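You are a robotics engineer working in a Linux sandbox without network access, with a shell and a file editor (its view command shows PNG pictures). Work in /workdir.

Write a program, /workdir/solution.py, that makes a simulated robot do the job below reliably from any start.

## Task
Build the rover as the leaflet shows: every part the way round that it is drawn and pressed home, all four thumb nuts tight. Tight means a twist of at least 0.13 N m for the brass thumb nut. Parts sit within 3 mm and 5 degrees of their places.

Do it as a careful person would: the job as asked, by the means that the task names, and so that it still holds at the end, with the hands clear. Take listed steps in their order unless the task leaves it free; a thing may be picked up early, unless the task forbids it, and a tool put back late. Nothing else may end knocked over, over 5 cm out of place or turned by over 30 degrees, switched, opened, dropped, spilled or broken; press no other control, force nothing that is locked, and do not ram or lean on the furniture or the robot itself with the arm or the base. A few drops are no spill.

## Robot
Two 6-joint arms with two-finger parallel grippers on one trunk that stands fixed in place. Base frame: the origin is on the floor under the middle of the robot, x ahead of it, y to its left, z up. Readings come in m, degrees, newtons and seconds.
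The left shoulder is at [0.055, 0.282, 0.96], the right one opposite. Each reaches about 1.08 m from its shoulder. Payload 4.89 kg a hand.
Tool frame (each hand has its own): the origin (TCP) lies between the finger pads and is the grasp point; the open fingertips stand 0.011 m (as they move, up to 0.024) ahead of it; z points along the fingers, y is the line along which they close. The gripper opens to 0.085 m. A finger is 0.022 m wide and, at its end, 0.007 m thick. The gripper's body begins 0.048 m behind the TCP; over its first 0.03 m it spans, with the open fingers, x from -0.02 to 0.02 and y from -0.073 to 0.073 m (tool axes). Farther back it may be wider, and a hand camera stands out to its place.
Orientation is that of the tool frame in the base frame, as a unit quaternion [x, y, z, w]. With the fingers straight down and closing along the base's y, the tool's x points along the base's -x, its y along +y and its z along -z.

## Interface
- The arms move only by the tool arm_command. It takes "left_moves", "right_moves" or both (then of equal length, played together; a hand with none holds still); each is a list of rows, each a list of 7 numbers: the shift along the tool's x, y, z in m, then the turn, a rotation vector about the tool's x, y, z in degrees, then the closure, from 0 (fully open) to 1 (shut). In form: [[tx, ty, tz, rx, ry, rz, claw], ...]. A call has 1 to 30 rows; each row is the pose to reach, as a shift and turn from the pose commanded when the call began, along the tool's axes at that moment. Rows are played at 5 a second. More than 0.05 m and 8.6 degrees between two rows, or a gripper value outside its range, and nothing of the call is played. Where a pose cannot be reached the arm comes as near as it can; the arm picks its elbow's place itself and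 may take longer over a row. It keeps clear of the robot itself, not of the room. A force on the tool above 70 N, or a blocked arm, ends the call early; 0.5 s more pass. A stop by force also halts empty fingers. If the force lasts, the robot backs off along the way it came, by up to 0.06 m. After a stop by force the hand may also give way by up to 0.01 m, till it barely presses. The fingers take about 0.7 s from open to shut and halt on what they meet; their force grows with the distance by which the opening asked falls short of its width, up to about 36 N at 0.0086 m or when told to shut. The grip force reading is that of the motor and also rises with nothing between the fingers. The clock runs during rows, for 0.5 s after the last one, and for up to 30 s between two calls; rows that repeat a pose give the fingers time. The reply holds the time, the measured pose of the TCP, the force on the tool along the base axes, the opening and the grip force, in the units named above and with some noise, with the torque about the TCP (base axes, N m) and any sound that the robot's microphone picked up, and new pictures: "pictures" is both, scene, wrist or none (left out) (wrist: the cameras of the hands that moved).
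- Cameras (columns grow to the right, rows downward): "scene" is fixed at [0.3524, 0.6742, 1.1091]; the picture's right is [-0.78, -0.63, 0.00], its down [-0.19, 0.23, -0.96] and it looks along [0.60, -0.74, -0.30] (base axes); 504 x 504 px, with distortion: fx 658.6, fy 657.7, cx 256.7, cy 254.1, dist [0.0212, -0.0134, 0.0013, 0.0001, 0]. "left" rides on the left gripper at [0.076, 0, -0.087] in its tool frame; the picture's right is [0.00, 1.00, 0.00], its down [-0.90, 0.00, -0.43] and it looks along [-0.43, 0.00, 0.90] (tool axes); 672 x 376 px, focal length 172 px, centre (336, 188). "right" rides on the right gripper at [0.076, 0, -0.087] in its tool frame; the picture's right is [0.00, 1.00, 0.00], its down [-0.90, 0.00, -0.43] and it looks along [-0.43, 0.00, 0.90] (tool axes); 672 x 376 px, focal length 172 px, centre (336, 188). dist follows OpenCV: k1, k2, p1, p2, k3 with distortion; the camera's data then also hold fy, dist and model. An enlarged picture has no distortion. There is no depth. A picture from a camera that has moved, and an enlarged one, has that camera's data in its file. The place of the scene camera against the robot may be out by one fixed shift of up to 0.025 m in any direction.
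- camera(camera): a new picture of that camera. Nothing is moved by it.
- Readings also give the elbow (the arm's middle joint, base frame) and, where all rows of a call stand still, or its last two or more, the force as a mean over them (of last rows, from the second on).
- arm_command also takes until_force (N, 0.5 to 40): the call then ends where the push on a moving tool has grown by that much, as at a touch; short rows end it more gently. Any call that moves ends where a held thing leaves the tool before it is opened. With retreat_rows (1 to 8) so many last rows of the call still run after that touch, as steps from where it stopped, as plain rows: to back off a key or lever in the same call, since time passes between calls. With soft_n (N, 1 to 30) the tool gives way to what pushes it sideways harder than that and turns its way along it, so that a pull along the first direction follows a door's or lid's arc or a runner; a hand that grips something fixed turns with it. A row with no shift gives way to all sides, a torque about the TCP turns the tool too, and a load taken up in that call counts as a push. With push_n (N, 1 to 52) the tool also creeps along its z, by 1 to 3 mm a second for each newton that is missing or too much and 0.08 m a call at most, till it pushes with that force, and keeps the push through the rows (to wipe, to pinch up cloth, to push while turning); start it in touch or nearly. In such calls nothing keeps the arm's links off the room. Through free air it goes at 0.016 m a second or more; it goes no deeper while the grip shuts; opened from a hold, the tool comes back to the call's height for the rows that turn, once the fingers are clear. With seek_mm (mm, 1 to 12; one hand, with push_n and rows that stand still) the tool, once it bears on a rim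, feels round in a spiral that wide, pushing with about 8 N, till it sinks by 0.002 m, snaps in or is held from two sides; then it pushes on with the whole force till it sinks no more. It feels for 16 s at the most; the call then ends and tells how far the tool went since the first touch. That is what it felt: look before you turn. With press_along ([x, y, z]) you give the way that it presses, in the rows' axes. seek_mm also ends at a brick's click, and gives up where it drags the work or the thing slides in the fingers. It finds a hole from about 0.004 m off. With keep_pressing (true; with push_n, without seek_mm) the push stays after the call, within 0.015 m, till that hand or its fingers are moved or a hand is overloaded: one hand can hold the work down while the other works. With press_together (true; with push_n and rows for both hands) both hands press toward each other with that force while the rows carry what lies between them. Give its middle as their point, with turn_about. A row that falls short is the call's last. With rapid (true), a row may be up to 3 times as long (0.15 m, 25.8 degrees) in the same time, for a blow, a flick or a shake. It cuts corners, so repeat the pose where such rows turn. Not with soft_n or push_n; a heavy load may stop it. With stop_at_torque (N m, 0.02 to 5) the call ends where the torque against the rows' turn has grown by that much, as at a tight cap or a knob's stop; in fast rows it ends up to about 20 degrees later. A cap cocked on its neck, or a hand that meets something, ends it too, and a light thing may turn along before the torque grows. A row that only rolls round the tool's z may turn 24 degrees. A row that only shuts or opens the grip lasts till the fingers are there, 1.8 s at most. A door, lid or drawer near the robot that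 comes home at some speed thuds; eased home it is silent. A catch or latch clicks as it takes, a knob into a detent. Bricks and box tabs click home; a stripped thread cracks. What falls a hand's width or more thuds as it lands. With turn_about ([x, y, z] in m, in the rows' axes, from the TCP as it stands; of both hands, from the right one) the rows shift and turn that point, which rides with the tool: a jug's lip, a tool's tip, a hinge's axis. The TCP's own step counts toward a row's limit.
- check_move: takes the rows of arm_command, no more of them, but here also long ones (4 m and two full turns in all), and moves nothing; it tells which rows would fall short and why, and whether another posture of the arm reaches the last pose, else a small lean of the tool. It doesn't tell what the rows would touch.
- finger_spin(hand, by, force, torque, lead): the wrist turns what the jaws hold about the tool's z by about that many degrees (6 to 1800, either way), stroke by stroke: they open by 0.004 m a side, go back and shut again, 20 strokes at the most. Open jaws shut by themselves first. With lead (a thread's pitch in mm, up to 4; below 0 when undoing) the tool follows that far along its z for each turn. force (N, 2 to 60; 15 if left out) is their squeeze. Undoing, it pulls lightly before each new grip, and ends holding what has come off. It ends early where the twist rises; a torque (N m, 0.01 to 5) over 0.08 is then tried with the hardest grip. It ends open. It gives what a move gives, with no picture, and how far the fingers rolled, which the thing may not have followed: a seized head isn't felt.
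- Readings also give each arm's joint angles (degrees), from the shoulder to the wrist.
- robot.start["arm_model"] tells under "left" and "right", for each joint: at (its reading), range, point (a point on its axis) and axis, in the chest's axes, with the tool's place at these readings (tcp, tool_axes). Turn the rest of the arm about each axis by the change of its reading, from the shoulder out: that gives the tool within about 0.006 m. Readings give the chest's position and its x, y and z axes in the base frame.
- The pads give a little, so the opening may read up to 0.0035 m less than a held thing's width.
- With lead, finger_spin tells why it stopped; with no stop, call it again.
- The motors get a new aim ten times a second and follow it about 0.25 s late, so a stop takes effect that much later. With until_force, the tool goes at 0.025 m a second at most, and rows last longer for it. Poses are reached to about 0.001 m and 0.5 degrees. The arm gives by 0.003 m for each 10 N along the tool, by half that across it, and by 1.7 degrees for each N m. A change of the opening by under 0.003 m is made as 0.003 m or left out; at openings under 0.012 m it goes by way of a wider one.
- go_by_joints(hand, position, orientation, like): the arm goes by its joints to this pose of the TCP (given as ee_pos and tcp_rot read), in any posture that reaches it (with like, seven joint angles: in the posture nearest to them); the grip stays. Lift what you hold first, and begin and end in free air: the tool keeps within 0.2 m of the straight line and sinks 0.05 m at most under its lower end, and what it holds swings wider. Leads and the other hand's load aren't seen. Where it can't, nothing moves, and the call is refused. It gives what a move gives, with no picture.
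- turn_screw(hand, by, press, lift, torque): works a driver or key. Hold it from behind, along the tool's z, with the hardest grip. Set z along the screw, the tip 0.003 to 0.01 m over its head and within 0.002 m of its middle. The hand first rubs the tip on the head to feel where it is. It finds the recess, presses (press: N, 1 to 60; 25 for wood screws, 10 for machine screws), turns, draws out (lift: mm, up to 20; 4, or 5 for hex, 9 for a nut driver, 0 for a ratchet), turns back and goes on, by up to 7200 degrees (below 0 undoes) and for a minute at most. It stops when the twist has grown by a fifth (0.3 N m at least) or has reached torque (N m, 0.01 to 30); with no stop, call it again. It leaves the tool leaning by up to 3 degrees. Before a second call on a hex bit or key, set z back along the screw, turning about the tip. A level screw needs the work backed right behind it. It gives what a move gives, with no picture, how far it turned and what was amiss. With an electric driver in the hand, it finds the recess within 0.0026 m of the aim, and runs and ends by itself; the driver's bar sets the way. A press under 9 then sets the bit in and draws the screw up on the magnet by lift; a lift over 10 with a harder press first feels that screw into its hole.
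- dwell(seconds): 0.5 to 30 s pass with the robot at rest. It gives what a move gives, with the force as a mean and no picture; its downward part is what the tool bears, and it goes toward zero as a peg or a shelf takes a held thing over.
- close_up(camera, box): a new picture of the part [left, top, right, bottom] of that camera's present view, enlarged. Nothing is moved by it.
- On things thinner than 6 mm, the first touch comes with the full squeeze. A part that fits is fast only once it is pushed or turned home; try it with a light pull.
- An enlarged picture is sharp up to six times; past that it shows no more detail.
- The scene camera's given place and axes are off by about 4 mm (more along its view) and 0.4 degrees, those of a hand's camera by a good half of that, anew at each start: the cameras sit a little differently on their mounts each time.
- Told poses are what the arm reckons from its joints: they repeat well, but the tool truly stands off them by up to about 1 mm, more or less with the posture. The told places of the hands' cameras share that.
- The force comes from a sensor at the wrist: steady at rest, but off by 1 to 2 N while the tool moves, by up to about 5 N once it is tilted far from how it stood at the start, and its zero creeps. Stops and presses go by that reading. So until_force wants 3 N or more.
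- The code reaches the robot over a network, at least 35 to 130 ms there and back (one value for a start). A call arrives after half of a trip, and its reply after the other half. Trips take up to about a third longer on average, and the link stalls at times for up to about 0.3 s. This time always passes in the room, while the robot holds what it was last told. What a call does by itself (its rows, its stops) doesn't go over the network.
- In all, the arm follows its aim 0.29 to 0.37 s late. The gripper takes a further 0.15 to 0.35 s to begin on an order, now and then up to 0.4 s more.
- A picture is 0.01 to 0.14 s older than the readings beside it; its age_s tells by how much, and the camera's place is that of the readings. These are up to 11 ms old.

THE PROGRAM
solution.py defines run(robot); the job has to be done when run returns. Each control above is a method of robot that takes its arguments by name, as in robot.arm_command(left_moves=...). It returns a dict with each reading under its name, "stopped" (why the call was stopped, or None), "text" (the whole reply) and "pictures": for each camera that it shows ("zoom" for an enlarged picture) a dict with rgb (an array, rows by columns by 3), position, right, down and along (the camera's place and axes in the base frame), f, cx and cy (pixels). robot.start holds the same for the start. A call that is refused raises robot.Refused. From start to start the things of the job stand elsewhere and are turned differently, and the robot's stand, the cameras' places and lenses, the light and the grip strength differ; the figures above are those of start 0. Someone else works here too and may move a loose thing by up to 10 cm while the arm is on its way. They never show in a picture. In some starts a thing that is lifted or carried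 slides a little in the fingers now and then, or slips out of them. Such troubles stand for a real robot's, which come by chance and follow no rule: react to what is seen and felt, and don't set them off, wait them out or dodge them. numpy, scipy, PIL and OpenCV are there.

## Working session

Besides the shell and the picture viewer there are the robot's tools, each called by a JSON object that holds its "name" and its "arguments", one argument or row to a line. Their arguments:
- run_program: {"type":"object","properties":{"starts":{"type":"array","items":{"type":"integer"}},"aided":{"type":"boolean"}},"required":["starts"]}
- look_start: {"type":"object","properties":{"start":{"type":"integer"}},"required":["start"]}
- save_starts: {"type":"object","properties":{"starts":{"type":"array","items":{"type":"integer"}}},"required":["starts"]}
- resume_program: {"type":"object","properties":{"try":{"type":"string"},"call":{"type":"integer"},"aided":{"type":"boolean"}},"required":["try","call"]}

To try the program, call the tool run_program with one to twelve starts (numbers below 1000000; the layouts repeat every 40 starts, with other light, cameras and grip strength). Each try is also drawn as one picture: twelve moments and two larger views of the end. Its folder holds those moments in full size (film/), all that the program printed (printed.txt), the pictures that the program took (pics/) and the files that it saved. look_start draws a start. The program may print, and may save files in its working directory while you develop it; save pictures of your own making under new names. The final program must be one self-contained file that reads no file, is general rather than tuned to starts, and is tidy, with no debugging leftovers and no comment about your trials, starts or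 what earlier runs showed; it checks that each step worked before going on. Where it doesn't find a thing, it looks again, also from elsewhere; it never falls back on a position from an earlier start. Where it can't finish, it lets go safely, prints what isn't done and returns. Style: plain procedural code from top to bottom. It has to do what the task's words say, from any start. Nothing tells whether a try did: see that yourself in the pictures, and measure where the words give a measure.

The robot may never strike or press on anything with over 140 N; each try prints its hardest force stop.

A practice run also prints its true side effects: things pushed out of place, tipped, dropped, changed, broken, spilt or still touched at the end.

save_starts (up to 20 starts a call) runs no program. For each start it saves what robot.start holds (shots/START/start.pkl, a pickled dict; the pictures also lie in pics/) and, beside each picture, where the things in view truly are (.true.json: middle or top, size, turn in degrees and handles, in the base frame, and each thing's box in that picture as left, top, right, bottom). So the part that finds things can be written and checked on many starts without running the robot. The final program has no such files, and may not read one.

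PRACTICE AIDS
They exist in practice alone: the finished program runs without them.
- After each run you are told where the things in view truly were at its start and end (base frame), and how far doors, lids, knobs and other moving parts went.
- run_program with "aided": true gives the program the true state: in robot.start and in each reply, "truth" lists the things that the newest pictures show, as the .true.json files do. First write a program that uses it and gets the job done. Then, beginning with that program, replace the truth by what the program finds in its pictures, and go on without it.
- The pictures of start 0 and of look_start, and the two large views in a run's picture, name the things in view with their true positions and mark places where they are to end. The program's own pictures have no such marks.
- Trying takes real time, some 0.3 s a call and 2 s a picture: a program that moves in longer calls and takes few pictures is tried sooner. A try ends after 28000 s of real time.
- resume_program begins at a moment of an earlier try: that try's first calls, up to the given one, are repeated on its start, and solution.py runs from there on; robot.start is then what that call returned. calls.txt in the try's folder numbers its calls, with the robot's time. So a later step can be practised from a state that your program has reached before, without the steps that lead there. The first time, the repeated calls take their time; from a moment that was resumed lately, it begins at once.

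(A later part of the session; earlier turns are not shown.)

View /workdir/tmp/a.png

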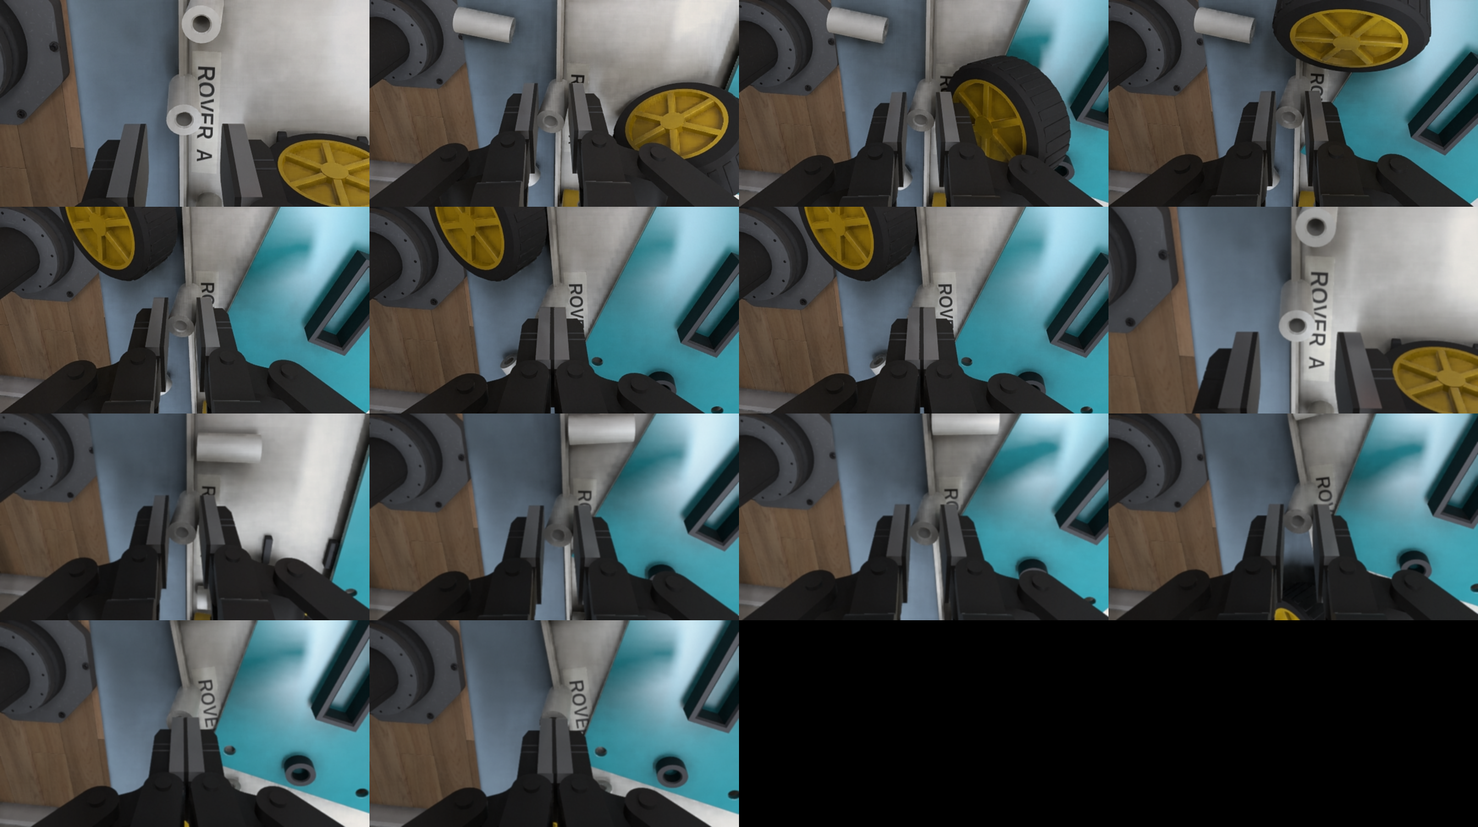

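```bash
cd /workdir && ls && wc -l src/*.py
```

```text
dev
pics
runs
shots
solution.py
src
start0
tmp
tools_truth.py
   108 src/a_geometry.py
   101 src/b_solids.py
   158 src/c_parts.py
   191 src/d_vision.py
   319 src/e_finding.py
   303 src/f_planning.py
   215 src/g_motion.py
   178 src/h_survey.py
   433 src/i_handling.py
   144 src/j_job.py
  2150 total
```

```bash
cd /workdir && cat src/j_job.py
```

```text
# ---------------------------------------------------------------- the job

TRIES = 10


def add_to_rover(kind, seat):
    BUILT.append((kind, seat))
    SHAPES["chassis"] = chassis_shape() + [solid for kind, seat in BUILT for solid in moved(SHAPES[kind], seat)]
    corners_of.cache_clear()
    SOUNDS.clear()
    if kind == "deck":
        LOOKS["chassis"] = ("teal", (0, -8, 48), 55, [Z])


def get_bearings(failures):
    THINGS.clear()
    find_fixtures()
    for hand in HANDS:
        calibrate_camera(hand)
    take_stock()


def clear_away(thing, variety):
    """Takes a part off the building site."""
    examine(thing)
    places = resting_places(thing["kind"], besides(thing), ground_of(besides(thing)))
    move = next_move(thing, places, THINGS, variety=variety) if places else None
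    if not move:
        raise Trouble(f"the {thing['kind']} cannot be moved out of the way")
    note("clear away", thing["kind"], ps(move["to"]))  #D
    pick(thing, move)
    put_down(move["hand"], move["to"])


def place_chassis(failures):
    """Makes room to build and sets the chassis there."""
    chassis = rover()
    examine(chassis)
    sites, costs = building_sites(chassis, THINGS, 1.2 + failures**2)
    move = next_move(chassis, sites, THINGS, costs, failures)
    if not move:
        raise Trouble("there is no room to build")
    note("site", costs[:3], ps(move["to"]), move["cost"], move["width"])  #D
    BENCH["site"] = move["to"]
    for thing in [thing for thing in THINGS if in_the_way(thing, move["to"])]:
        clear_away(thing, failures)
    if abs(move["to"] - chassis["pose"]).max() > 1e-6:
        pick(chassis, move)
        put_down(move["hand"], move["to"])


def lies_in(thing, seat, depth):
    """Whether a part is in a seat already, if not yet home."""
    offs = [inv(rover()["pose"] @ seat) @ twin for twin in twins(thing["kind"], thing["pose"])]
    return any(norm(off[:2, 3]) < 3 * MM and abs(off[2, 3]) < min(depth + 1, 7) * MM and norm(rotvec(off)) < 12 for off in offs)


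def taken_seat(kind, seats, depth):
    """The seat, if any, in which an attempt has left a part."""
    point = centre(rover())
    pictures = views_of(nearer_hand(point), point, 0.1, 2, 0.24)
    rover()["pose"] = settle_on("chassis", rover()["pose"], pictures)["pose"]
    for seat in seats:
        guesses = [rover()["pose"] @ seat @ shift(0, 0, out * MM) for out in (0, 4)]
        best = max((settle_on(kind, guess, behind(pictures, [rover()])) for guess in guesses), key=lambda thing: thing["score"])
        note("in seat?", kind, ps(inv(guesses[0]) @ best["pose"]), "%.2f" % best["score"])  #D
        keep("seat", kind, pictures, best["pose"])  #D
        if best["score"] > 1.2 * SURE[kind] and lies_in(best, seat, depth):
            THINGS[:] = [thing for thing in THINGS if thing["kind"] != kind or norm(centre(thing) - centre(best)) > 0.01]
            return seat
    return None


def add_part(failures, kind, seats, depth):
    """Builds one more part of a kind into the rover, putting it down to take it anew where that is needed."""
    seats = [seat for seat in seats if not any(np.array_equal(seat, taken) for _, taken in BUILT)]
    seat = taken_seat(kind, seats, depth) if failures else None
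    if seat is not None:
        secure(nearer_hand(centre(rover())), kind, seat)
        return add_to_rover(kind, seat)
    search(kind)
    thing = of_kind(kind)[failures % len(of_kind(kind))]
    for _ in range(6):
        examine(thing)
        goals = [(seat, twin) for seat in seats[-2:] for twin in twins(kind, rover()["pose"] @ seat)]
        move = next_move(thing, [goal for _, goal in goals], THINGS, variety=failures)
        if not move:
            move = rough_move(thing, THINGS, failures)
            if move:
                note("rough", move["hand"], move["width"], move["cost"], ps(move["grasp"]))  #D
                pick(thing, move)
            break
        note("plan", move["hand"], "%.1f" % move["cost"], move["goal"], "tilts", [round(angle((move[k] @ move["grasp"])[:3, 2], -Z)) for k in ("from", "to")], ps(move["grasp"]))  #D
        pick(thing, move)
        if move["goal"] is not None:
            seat = goals[move["goal"]][0]
            mark("held", hand=move["hand"], goal=inv(rover()["pose"]) @ move["to"], seat=seat, depth=depth)  #D
            fit_part(move["hand"], inv(rover()["pose"]) @ move["to"], seat, depth)
            return add_to_rover(kind, seat)
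        put_down(move["hand"], move["to"])
        thing = THINGS[-1]
    raise Trouble(f"the {kind} cannot be brought to its seat from where it lay")


def empty_hands():
    for hand in HANDS:
        if HELD[hand]:
            set_aside(hand)


def persist(step, *arguments):
    """Does a step; after a mishap, lays down what is held, looks over the bench and does the step again."""
    for failures in range(TRIES):
        try:
            empty_hands()
            if failures and step is not get_bearings:
                take_stock((0, 0, 0, 0.08, -0.08)[failures % 5])
            return step(failures, *arguments)
        except Trouble as trouble:
            print("Mishap:", trouble)
            note("TROUBLE", trouble)  #D
            mark("trouble")  #D
    raise Trouble(f"it went wrong {TRIES} times")


def run(robot):
    NOW.update(robot.start, robot=robot, leaflet=ground_of([]))
    NOW["leaflet"] = ground_of(of_kind("leaflet"))  #D
    try:
        persist(get_bearings)
        persist(place_chassis)
        for kind, seats, depth in STEPS:
            while still_loose(kind):
                persist(add_part, kind, seats, depth)
        print("The rover is built.")
    except Trouble as trouble:
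        print(f"Stopped, as {trouble}. Not built in:", ", ".join(kind for kind, _, _ in STEPS if still_loose(kind)))
    try:
        empty_hands()
        travel()
    except Trouble as trouble:
        print("The hands are not clear:", trouble)
```

```bash
cd /workdir && cat src/i_handling.py
```

```text
# ---------------------------------------------------------------- picking up and putting down

HOVER = 0.035
PITCH, TIGHT, STROKE = 0.8, 0.19, 165  # the nuts' lead (mm) and torque (N m), and the wrist's roll either way (degrees)


def way_out(pose):
    """The most upward direction in which the fingers slide off what they hold."""
    return unit(Z - pose[:3, 1] * pose[2, 1])


def raised(pose, height=HOVER):
    return shift(*height * way_out(pose)) @ pose


def loose_width(pose, width, things):
    """How wide the fingers can stand round a width at a pose, among things."""
    ground = ground_of(things)
    return min(85, width + 2 * next((gap for gap in (7, 4.5) if crowding(ground, pose[None], width, gap)[0] < 4), 2.5))


def pick(thing, move):
    """Takes a thing as planned, after a last look from just above it."""
    hand, kind, grasp, width = move["hand"], thing["kind"], move["grasp"], move["width"]
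    loose = loose_width(move["from"] @ grasp, width, THINGS)
    CLAW[hand] = closure(loose)
    travel(**{hand: raised(move["from"] @ grasp)})
    pictures = behind([snap(hand, centre(thing), size_of(kind) + 0.01)], neighbours(thing))
    pose = fit(SHAPES[kind], move["from"], pictures, (2.5, 1.5, 1), (1.5, 1.5, 0.4, 0.1, 0.1, 1))
    score = agreement(SHAPES[kind], pose, pictures)
    note("pick", kind, hand, "width", width, loose, "last look", ps(shift(*(pose - move["from"])[:3, 3])), "%.2f" % score)  #D
    keep("pick", kind, pictures, pose)  #D
    if score < 0.7 * SURE[kind]:
        raise Trouble(f"the {kind} is not where it was")
    goal = pose @ grasp
    feel_along(hand, [raised(goal, 0.022), goal], 6)
    if norm((tool(hand) - goal)[:3, 3]) < 2.5 * MM:
        grip(hand, 0)
    off = inv(tool(hand)) @ goal
    note("gripped", ps(off), opening(hand))  #D
    if not (CLAW[hand] == 1 and -move["slack"] < opening(hand) - width < 2.5):
        grip(hand, max(loose, min(opening(hand) + 4, 85)))
        glide(hand, raised(tool(hand)))
        raise Trouble(f"the fingers missed the {kind}")
    THINGS[:] = THINGS if kind == "chassis" else besides(thing)
    in_hand = shift(off[0, 3], 0, off[2, 3]) @ turn(Y, rotvec(off)[1]) @ inv(grasp)
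    HELD[hand] = {"kind": kind, "pose": in_hand, "expected": in_hand, "width": opening(hand)}
    NOW["picked from"] = pose
    glide(hand, shift(0, 0, HOVER) @ tool(hand), 0.012)


def held_pose(hand):
    return tool(hand) @ HELD[hand]["pose"]


def check_hold(hand, others=()):
    """Looks how the part sits in the fingers, and whether it has slid in them."""
    load, grasp = HELD[hand], tool(hand)
    kind = load["kind"]
    solids = [{**solid, "colour": solid["colour"].replace("white", "steel")} for solid in SHAPES[kind]]  # the hand shades it
    pictures = behind([snap(hand, apply(held_pose(hand), middle_of(kind)), 0.8 * size_of(kind) + 0.008)], others)
    pose = fit(solids, grasp @ load["expected"], pictures, (3, 2, 1.2, 0.7), (0.5, 1.5, 0.2, 0.4, 0.8, 0.4), grasp)
    score = agreement(solids, pose, pictures)
    starts = [shift(0, 0, drop) @ grasp @ turn(Y, tip) @ load["expected"] for drop in (0, -0.004, -0.008) for tip in (0, -12, 12)]
    slid = [fit(solids, start, pictures, (5, 3, 1.5, 1), (4, 1.5, 4, 0.4, 12, 0.4), grasp) for start in starts]
    slid_score, slid_pose = max(((agreement(solids, other, pictures), other) for other in slid), key=lambda entry: entry[0])
    note("hold", kind, ps(hand_change(grasp, pose, load)), "%.2f" % score, "slid", ps(hand_change(grasp, slid_pose, load)), "%.2f" % slid_score)  #D
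    keep("hold", kind, pictures, pose, prior=grasp @ load["expected"], slid=slid_pose, tool=grasp)  #D
    has_slid = slid_score > 1.1 * score + 0.02
    if has_slid:
        pose, score, load["expected"] = slid_pose, slid_score, inv(grasp) @ slid_pose
    if score < 0.7 * SURE[kind]:
        raise Trouble(f"the {kind} has turned in the fingers")
    load["pose"] = inv(grasp) @ pose
    return has_slid


def release(hand):
    """Opens the fingers and lifts them off; returns the thing as it was left."""
    thing = {"kind": HELD[hand]["kind"], "pose": held_pose(hand), "score": 1.0}
    HELD[hand] = None
    others = besides(rover()) if thing["kind"] == "chassis" else THINGS
    grip(hand, loose_width(tool(hand), round(opening(hand)), others + [thing]))
    glide(hand, raised(tool(hand), 0.045), 0.012)
    return thing


def lower(hand, goal):
    """Lowers the held part onto a place and leaves it there."""
    target = goal @ inv(HELD[hand]["pose"])
    feel_along(hand, [raised(target, height) for height in (0.018, 0.003, 0.0015, 0, -0.0015)], 8)
    note("put down", ps(shift(*(held_pose(hand) - goal)[:3, 3])))  #D
    thing = release(hand)
    if thing["kind"] == "chassis":
        rover().update(thing)
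    else:
        THINGS.append(thing)


def put_down(hand, goal):
    travel(**{hand: raised(goal @ inv(HELD[hand]["pose"]), 0.025)})
    check_hold(hand)
    lower(hand, goal)


def set_aside(hand):
    """Lays the held part down, the way up that it is, wherever there is room."""
    load, ground = HELD[hand], ground_of(THINGS)
    goals = np.array(way_stations(load["kind"], THINGS, ground, [held_pose(hand)]) + [NOW["picked from"]])
    tools = goals @ inv(load["pose"])
    costs = strain(ground, hand, tools) + np.minimum(crowding(ground, tools, round(load["width"])), 10)
    costs[-1] += 15
    best = np.argmin(np.minimum(costs, 100) + norm(goals[:, :3, 3] - NOW["picked from"][:3, 3]) * 3)
    travel(**{hand: raised(tools[best], 0.04)})
    lower(hand, goals[best])


# ---------------------------------------------------------------- fitting parts into the rover

# Where the shut fingers press a part home (mm, in the rover's frame).
PUSH_POINTS = {
    "battery": (0, -26, 34),
    "bumper": (0, 76, 36),
    "red motor": (36, -18, 39.5),
    "blue motor": (-36, -18, 39.5),
    "board": (0, -8, 61.5),
    "sensor": (0, 67.5, 76.4),
    "lamp": (0, -72, 75.6),
}
# Where the other hand may hold the rover down while a part is made fast.
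HOLD_POINTS = {
    "bumper": [(0, -68, 17), (0, -38, 34)],
    "nut": [(x, y, 48) for x in (-26, 26) for y in (-48, 17)],
    "sensor": [(0, -72, 55)],
}


def find_rover(hand, seat, others=()):
    """Puts the rover's pose right by a look at one of its seats from where the hand is."""
    others = [{"kind": HELD[hand]["kind"], "pose": held_pose(hand)}] if HELD[hand] else others
    last = placed(rover()["pose"], [*rover()["pose"][:2, 3], TABLE])
    pictures = behind([snap(hand, apply(last, seat[:3, 3]), 0.06)], others)
    found = []
    for x, y in ((0, 0), (3, 0), (-3, 0), (0, 4), (0, -4), (9, 0), (-9, 0), (0, 9), (0, -9), (15, 0), (-15, 0)):
        if len(found) < 3 or max(score for score, _ in found) < 0.45:
            pose = fit(SHAPES["chassis"], last @ shift(x * MM, y * MM), pictures, (6, 3, 1.5, 1), (5, 5, 0.4, 0.15, 0.15, 3))
            found.append((agreement(SHAPES["chassis"], pose, pictures), pose))
    score, pose = max(found, key=lambda entry: entry[0])
    note("rover", ps(pose), "%.2f" % score)  #D
    keep("rover", "chassis", pictures, pose, prior=rover()["pose"], others=list(others))  #D
    if score < (0.14 if norm((pose - last)[:3, 3]) < 2.5 * MM else 0.2):
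        raise Trouble("the rover is not where it was")
    rover()["pose"] = placed(turn(Z, heading(pose[:3, 0])), pose[:3, 3])


def short_of(hand, goal, seat):
    """Where the held part is from its goal, along the seat's axes in mm."""
    return (rover()["pose"] @ seat)[:3, :3].T @ (held_pose(hand) - rover()["pose"] @ goal)[:3, 3] / MM


def press(hand, way, force, count=6, aside=np.zeros(3), **options):
    """Pushes against a direction with a force for so many rows, drifting aside meanwhile."""
    spin = tool(hand)[:3, :3]
    steps = [shift(*share * aside @ spin) for share in np.linspace(0, 1, count)]
    return act(hand, steps, push_n=force, press_along=(-way @ spin).tolist(), **options)


def line_up(hand, goal, seat, gap):
    """The tool's pose that has the held part so far out of its seat."""
    return rover()["pose"] @ shift(*gap * seat[:3, 2]) @ goal @ inv(HELD[hand]["pose"])


def aim(hand, goal, seat):
    """Looks at the held part and at its seat, and sees that the hand can still bring them together."""
    slid = check_hold(hand, [rover()])
    find_rover(hand, seat)
    ground, last = ground_of(THINGS), line_up(hand, goal, seat, 0.003)[None]
    if slid and strain(ground, hand, last, 1.0)[0] + crowding(ground, last, round(HELD[hand]["width"]), 0)[0] == np.inf:
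        raise Trouble(f"the {HELD[hand]['kind']} cannot be put in as it is held")


def bring_to(hand, goal, seat, gap):
    """Carries the held part to a gap before its seat, looking at the rover before it comes near."""
    top = apply(rover()["pose"], corners_of("chassis"))[:, 2].max()
    low = line_up(hand, goal, seat, gap)
    height = max(0.005, top + 0.008 - foot(HELD[hand]["kind"], low @ HELD[hand]["pose"]))
    travel(**{hand: shift(0, 0, height) @ low})
    aim(hand, goal, seat)
    low = line_up(hand, goal, seat, gap)
    over = placed(low, [*low[:2, 3], tool(hand)[2, 3]])
    play({hand: sweep(hand, tool(hand), over, 0.01, 3) + sweep(hand, over, low, 0.015)})
    if height > 0.015 or angle(over[:3, 2], tool(hand)[:3, 2]) > 3:
        aim(hand, goal, seat)
    note("lined up", short_of(hand, goal, seat))  #D


def slide_in(hand, goal, seat, depth):
    """Feels the held part into its seat, as far as it goes lightly."""
    kind, gap = HELD[hand]["kind"], (depth + 5) * MM
    bring_to(hand, goal, seat, gap)
    for _ in range(2):
        way = (rover()["pose"] @ seat)[:3, 2]
        feel_along(hand, [line_up(hand, goal, seat, out) for out in np.linspace(gap - 0.002, max(-0.5 * MM, gap - 0.016), 5)], 12)
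        if kind == "wheel":
            find_rover(hand, seat)
        note("went in", short_of(hand, goal, seat), NOW[hand + "_wrist_force"])  #D
        if short_of(hand, goal, seat)[2] > depth - 2.5 and kind != "wheel":
            press(hand, way, 10, seek_mm=3)
            note("sought", short_of(hand, goal, seat), NOW[hand + "_wrist_force"])  #D
        left = short_of(hand, goal, seat)[2]
        if left <= depth - (1.4 if kind == "wheel" else 2.5):
            if left > 5 and kind != "wheel":
                feel_along(hand, [shift(*-way * (left + 0.5) * MM) @ tool(hand)], 12)
            return way
        glide(hand, line_up(hand, goal, seat, gap))
        aim(hand, goal, seat)
    raise Trouble(f"the {kind} did not go in")


def easiest(poses, width, hands=HANDS):
    """The hand and the pose, among these in the rover's frame, that are the least awkward."""
    tools, ground = rover()["pose"] @ np.array(poses), ground_of(THINGS)
    room = crowding(ground, shift(0, 0, 0.006) @ tools, width, 0)
    costs = [strain(ground, hand, tools) + np.minimum(room, 20) + norm((tool(hand) - tools[0])[:3, 3]) * 3 for hand in hands]
    rolls = [abs(posture(hand, tools)["roll"] - roll(hand)) / 200 for hand in hands]
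    hand, index = np.unravel_index(np.argmin(np.add(costs, rolls)), np.shape(costs))
    note("easiest", hands[hand], room[index], costs[hand][index])  #D
    return hands[hand], poses[index]


def steadying(spots, point, hands):
    """The hand that can press on one of some spots while the other works from above at a point, and its pose."""
    ground, working = ground_of(THINGS), shift(*point) @ DOWN
    leans = [tool_down(yaw, lean, toward) for yaw in range(0, 360, 30) for lean in (20, 32, 44) for toward in range(0, 360, 30)]
    tools = np.array([placed(lean, spot) @ shift(0, 0, -fingertip(0) * MM) for spot in spots for lean in leans])
    points = (apply(tools, np.vstack(gripper_points(0, 0))[::3]) - point) / MM
    room = (norm(points[..., :2]) - np.interp(points[..., 2], [2, 17, 62, 72], [28, 50, 68, 102])).min(1)
    costs = np.where(room > 15, 100 / np.maximum(room, 1), np.inf) + (angle(tools[:, :3, 2], -Z) / 40) ** 2
    costs[costs < np.inf] += crowding(ground, shift(0, 0, 0.012) @ tools[costs < np.inf], 0, 0)
    totals = []
    for hand in hands:
        joints, others = posture(hand, tools)["joints"], posture(OTHER[hand], working)["joints"]
        apart = SIDE[hand] * (joints[..., 1, None] - others[:, 1])
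        both = strain(ground, hand, tools) + strain(ground, OTHER[hand], working[None])
        totals.append(costs + both + np.maximum(0.2 - apart.min((1, 2)), 0) / 0.02)
    hand, index = np.unravel_index(np.argmin(totals), np.shape(totals))
    note("steadying", hands[hand], "room %.0f" % room[index], "tilt %.0f" % angle(tools[index, :3, 2], -Z), np.min(totals, 1))  #D
    if totals[hand][index] == np.inf:
        raise Trouble("the work cannot be held down")
    return hands[hand], tools[index]


def hold_down(spots, point, force, hands=HANDS):
    """Sets one hand on the work to keep it from tipping or turning; returns the hand that is free to work at a point."""
    helper, pose = steadying(spots, point, hands)
    CLAW[helper] = 1.0
    travel(**{helper: shift(0, 0, 0.02) @ pose})
    feel_along(helper, [shift(0, 0, -0.002) @ pose], 5)
    press(helper, Z, force, keep_pressing=True)
    note("holding", ps(placed(tool(helper) @ inv(pose), (tool(helper) - pose)[:3, 3])))  #D
    return OTHER[helper]


def hold_rover(kind, point, force):
    return hold_down(apply(rover()["pose"], np.array(HOLD_POINTS[kind]) * MM), apply(rover()["pose"], point), force)


def come_over(hand, pose, kind, seat):
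    """Takes the working hand over a pose in the rover's frame and looks, while the other hand holds on if it has to."""
    travel(**{hand: shift(0, 0, 0.03) @ rover()["pose"] @ pose}, **{OTHER[hand]: None} if kind in HOLD_POINTS else {})
    find_rover(hand, seat, [{"kind": kind, "pose": rover()["pose"] @ seat}])


def let_up(hand):
    """Lifts off the hand that held the rover down while this one worked."""
    glide(OTHER[hand], shift(0, 0, 0.04) @ tool(OTHER[hand]), 0.012)
    travel(**{hand: None})


def caught():
    return SOUNDS[-1:] == ["snap"]


def push_home(kind, seat):
    """Presses a part home with the shut fingers, giving way sideways so that it does not jam in its socket."""
    point = (np.array(PUSH_POINTS[kind]) + fingertip(0) * Z) * MM
    hands = [hold_rover(kind, point, 24)] if kind in HOLD_POINTS else HANDS
    hand, pose = easiest([placed(tool_down(yaw), point) for yaw in range(0, 360, 180 if kind == "sensor" else 30)], 0, hands)
    CLAW[hand] = 1.0
    come_over(hand, pose, kind, seat)
    unloaded = force_on(hand)
    feel_along(hand, [shift(0, 0, height) @ rover()["pose"] @ pose for height in (0.02, 0.001)], 8)
    press(hand, Z, 42, 10)
    for _ in range(3):
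        note("pushed", ps(placed(tool(hand) @ inv(rover()["pose"] @ pose), (tool(hand) - rover()["pose"] @ pose)[:3, 3])), force_on(hand) - unloaded, force_on(OTHER[hand]))  #D
        if not caught() and kind != "battery":
            press(hand, Z, 44, 10, np.clip(force_on(hand) - unloaded, -10, 10) * [1, 1, 0] * 0.3 * MM)
    glide(hand, shift(0, 0, 0.06) @ tool(hand))
    if kind in HOLD_POINTS:
        let_up(hand)
    return hand


def pinch_home(seat):
    """Squeezes a wheel onto its motor, with one finger on the hub and one behind the motor."""
    side = np.sign(seat[0, 3])
    poses = np.array([shift(side * 0.056, -0.006, (24.5 + fingertip(45)) * MM) @ tool_down(yaw) for yaw in (-90, 90)])
    hand, pose = easiest(poses, 56)
    CLAW[hand] = closure(57)
    travel(**{hand: shift(0, 0, 0.045) @ rover()["pose"] @ pose})
    find_rover(hand, seat)
    feel_along(hand, [shift(0, 0, height) @ rover()["pose"] @ pose for height in (0.036, 0)], 8)
    note("pinch at", ps(inv(rover()["pose"] @ pose) @ tool(hand)))  #D
    if norm((tool(hand) - rover()["pose"] @ pose)[:3, 3]) < 4 * MM:
        grip(hand, 0)
    note("pinched", opening(hand), NOW[hand + "_gripper_force"])  #D
    grip(hand, 57)
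    glide(hand, shift(0, 0, 0.05) @ tool(hand), 0.012)
    return hand


def spin(hand, width, to, about=STILL, **options):
    """Sets the fingers to a width, then rolls the wrist to an angle about a nut's axis, following the thread."""
    CLAW[hand], axis = closure(width), about[:3, 2]
    angles = np.linspace(0, to - roll(hand), int(abs(to - roll(hand)) / 24) + 2)
    steps = [[*(axis * PITCH * MM * a / 360).tolist(), *(axis * a).tolist(), CLAW[hand]] for a in angles]
    return ask("arm_command", pictures="none", rapid=True, turn_about=about[:3, 3].tolist(), **{hand + "_moves": steps}, **options)


def wound_back(hand, pose):
    """The turn about the vertical after which a tool at a pose has a full stroke before it."""
    return turn(Z, posture(hand, pose)["roll"] + STROKE)


def screw_on(hand, goal, seat):
    """Sets the held nut on its post and starts it on the thread."""
    goal = goal @ wound_back(hand, line_up(hand, goal, seat, 0))
    bring_to(hand, goal, seat, 0.01)
    stroke = np.array([line_up(hand, goal @ turn(Z, spun), seat, 0) for spun in range(0, 360, 30)])
    if posture(hand, stroke)["stretch"].max() > 0.813 or angle(stroke[0, :3, 2], -Z) > 20:
        raise Trouble("the nut sits askew in the fingers")
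    feel_along(hand, [line_up(hand, goal, seat, out * MM) for out in (8, 6, 4, 2, 0.5)], 6)
    note("nut on", short_of(hand, goal, seat), NOW[hand + "_wrist_force"], ps(HELD[hand]["pose"]))  #D
    if not 2.6 < short_of(hand, goal, seat)[2] < 7.5:
        raise Trouble("the nut did not meet its thread")
    spin(hand, 0, STROKE, HELD[hand]["pose"] @ DOWN, stop_at_torque=0.15)
    note("nut started", short_of(hand, goal, seat), NOW[hand + "_wrist_force"])  #D


def comes_off(hand, seat, grasp):
    """Pulls lightly at a nut, and keeps it in the hand if it is not on its thread."""
    grip(hand, 30)
    glide(hand, placed(tool(hand), (rover()["pose"] @ grasp)[:3, 3]))
    nut, before = inv(tool(hand)) @ rover()["pose"] @ seat, tool(hand)
    grip(hand, 0)
    if opening(hand) > 17 and not feel_along(hand, [shift(0, 0, 0.015) @ before], 6):
        HELD[hand] = {"kind": "nut", "pose": nut, "expected": nut, "width": opening(hand)}
    return bool(HELD[hand])


def tighten(seat):
    """Turns a nut till it stops two strokes in a row, while the other hand holds the rover down."""
    grasp = shift(0, 0, (fingertip(20) + 4.5) * MM) @ DOWN
    hand = hold_rover("nut", (seat @ grasp)[:3, 3], 14)
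    grasp = seat @ wound_back(hand, rover()["pose"] @ seat @ grasp) @ grasp
    CLAW[hand] = closure(32)
    come_over(hand, grasp, "nut", seat)
    feel_along(hand, [shift(0, 0, height) @ rover()["pose"] @ grasp for height in (0.02, 0)], 6)
    note("at nut", ps(inv(rover()["pose"] @ grasp) @ tool(hand)))  #D
    stops = 0
    for _ in range(11):
        begun = roll(hand)
        stops = stops + 1 if spin(hand, 0, min(begun + 70 if stops else STROKE, STROKE), stop_at_torque=TIGHT) else 0
        note("stroke", ps(tool(hand)), round(begun), round(roll(hand)), NOW[hand + "_gripper_force"], NOW[OTHER[hand] + "_wrist_force"])  #D
        if stops == 2 or opening(hand) < 17:
            break
        spin(hand, 29, min(roll(hand), STROKE - 70) if stops else -STROKE)
    if stops == 2 or not comes_off(hand, seat, grasp):
        grip(hand, 30)
    glide(hand, shift(0, 0, 0.045) @ tool(hand), 0.012)
    let_up(hand)
    if stops < 2:
        raise Trouble("the nut did not get tight")
    return hand


def check_seated(hand, kind, seat):
    """Looks whether a part sits in its seat."""
    find_rover(hand, seat, [{"kind": kind, "pose": rover()["pose"] @ seat}])
    home = rover()["pose"] @ seat
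    pictures = behind([snap(hand, apply(home, middle_of(kind)), size_of(kind))], [rover()])
    pose = fit(SHAPES[kind], home, pictures, (3, 1.5, 1), (0.4, 0.4, 3, 2, 2, 0.5), home)
    score, off = agreement(SHAPES[kind], pose, pictures), inv(home) @ pose
    note("seated", ps(off), "%.2f" % score, SOUNDS)  #D
    keep("seated", kind, pictures, pose, prior=home)  #D
    if not caught() and (score < 0.7 * SURE[kind] or off[2, 3] > 2.5 * MM):
        raise Trouble(f"the {kind} is not home")


def secure(hand, kind, seat):
    """Makes a part that is in its seat fast: a nut is tightened, and a part with a catch pressed till that is heard."""
    if kind in HOLD_POINTS:
        find_rover(hand, seat, [{"kind": kind, "pose": rover()["pose"] @ seat}])
    if kind == "nut":
        hand = tighten(seat)
    elif kind == "battery":
        hand = push_home(kind, seat)
    elif kind not in ("spacer", "deck"):
        for _ in range(3):
            if not caught():
                hand = pinch_home(seat) if kind == "wheel" else push_home(kind, seat)
        if not caught():
            print(f"The catch of the {kind} was not heard to take.")
    check_seated(hand, kind, seat)


def fit_part(hand, goal, seat, depth):
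    """Puts the held part into its seat."""
    kind = HELD[hand]["kind"]
    SOUNDS.clear()
    if kind == "nut":
        screw_on(hand, goal, seat)
    else:
        way = slide_in(hand, goal, seat, depth)
        if kind in PUSH_POINTS and kind not in HOLD_POINTS:
            press(hand, way, 35, 8)
            note("pressed at", ps(inv(rover()["pose"]) @ tool(hand)))  #D
            press(hand, way, 2, 4)
        note("pressed", short_of(hand, goal, seat), NOW[hand + "_wrist_force"])  #D
    release(hand)
    secure(hand, kind, seat)
```

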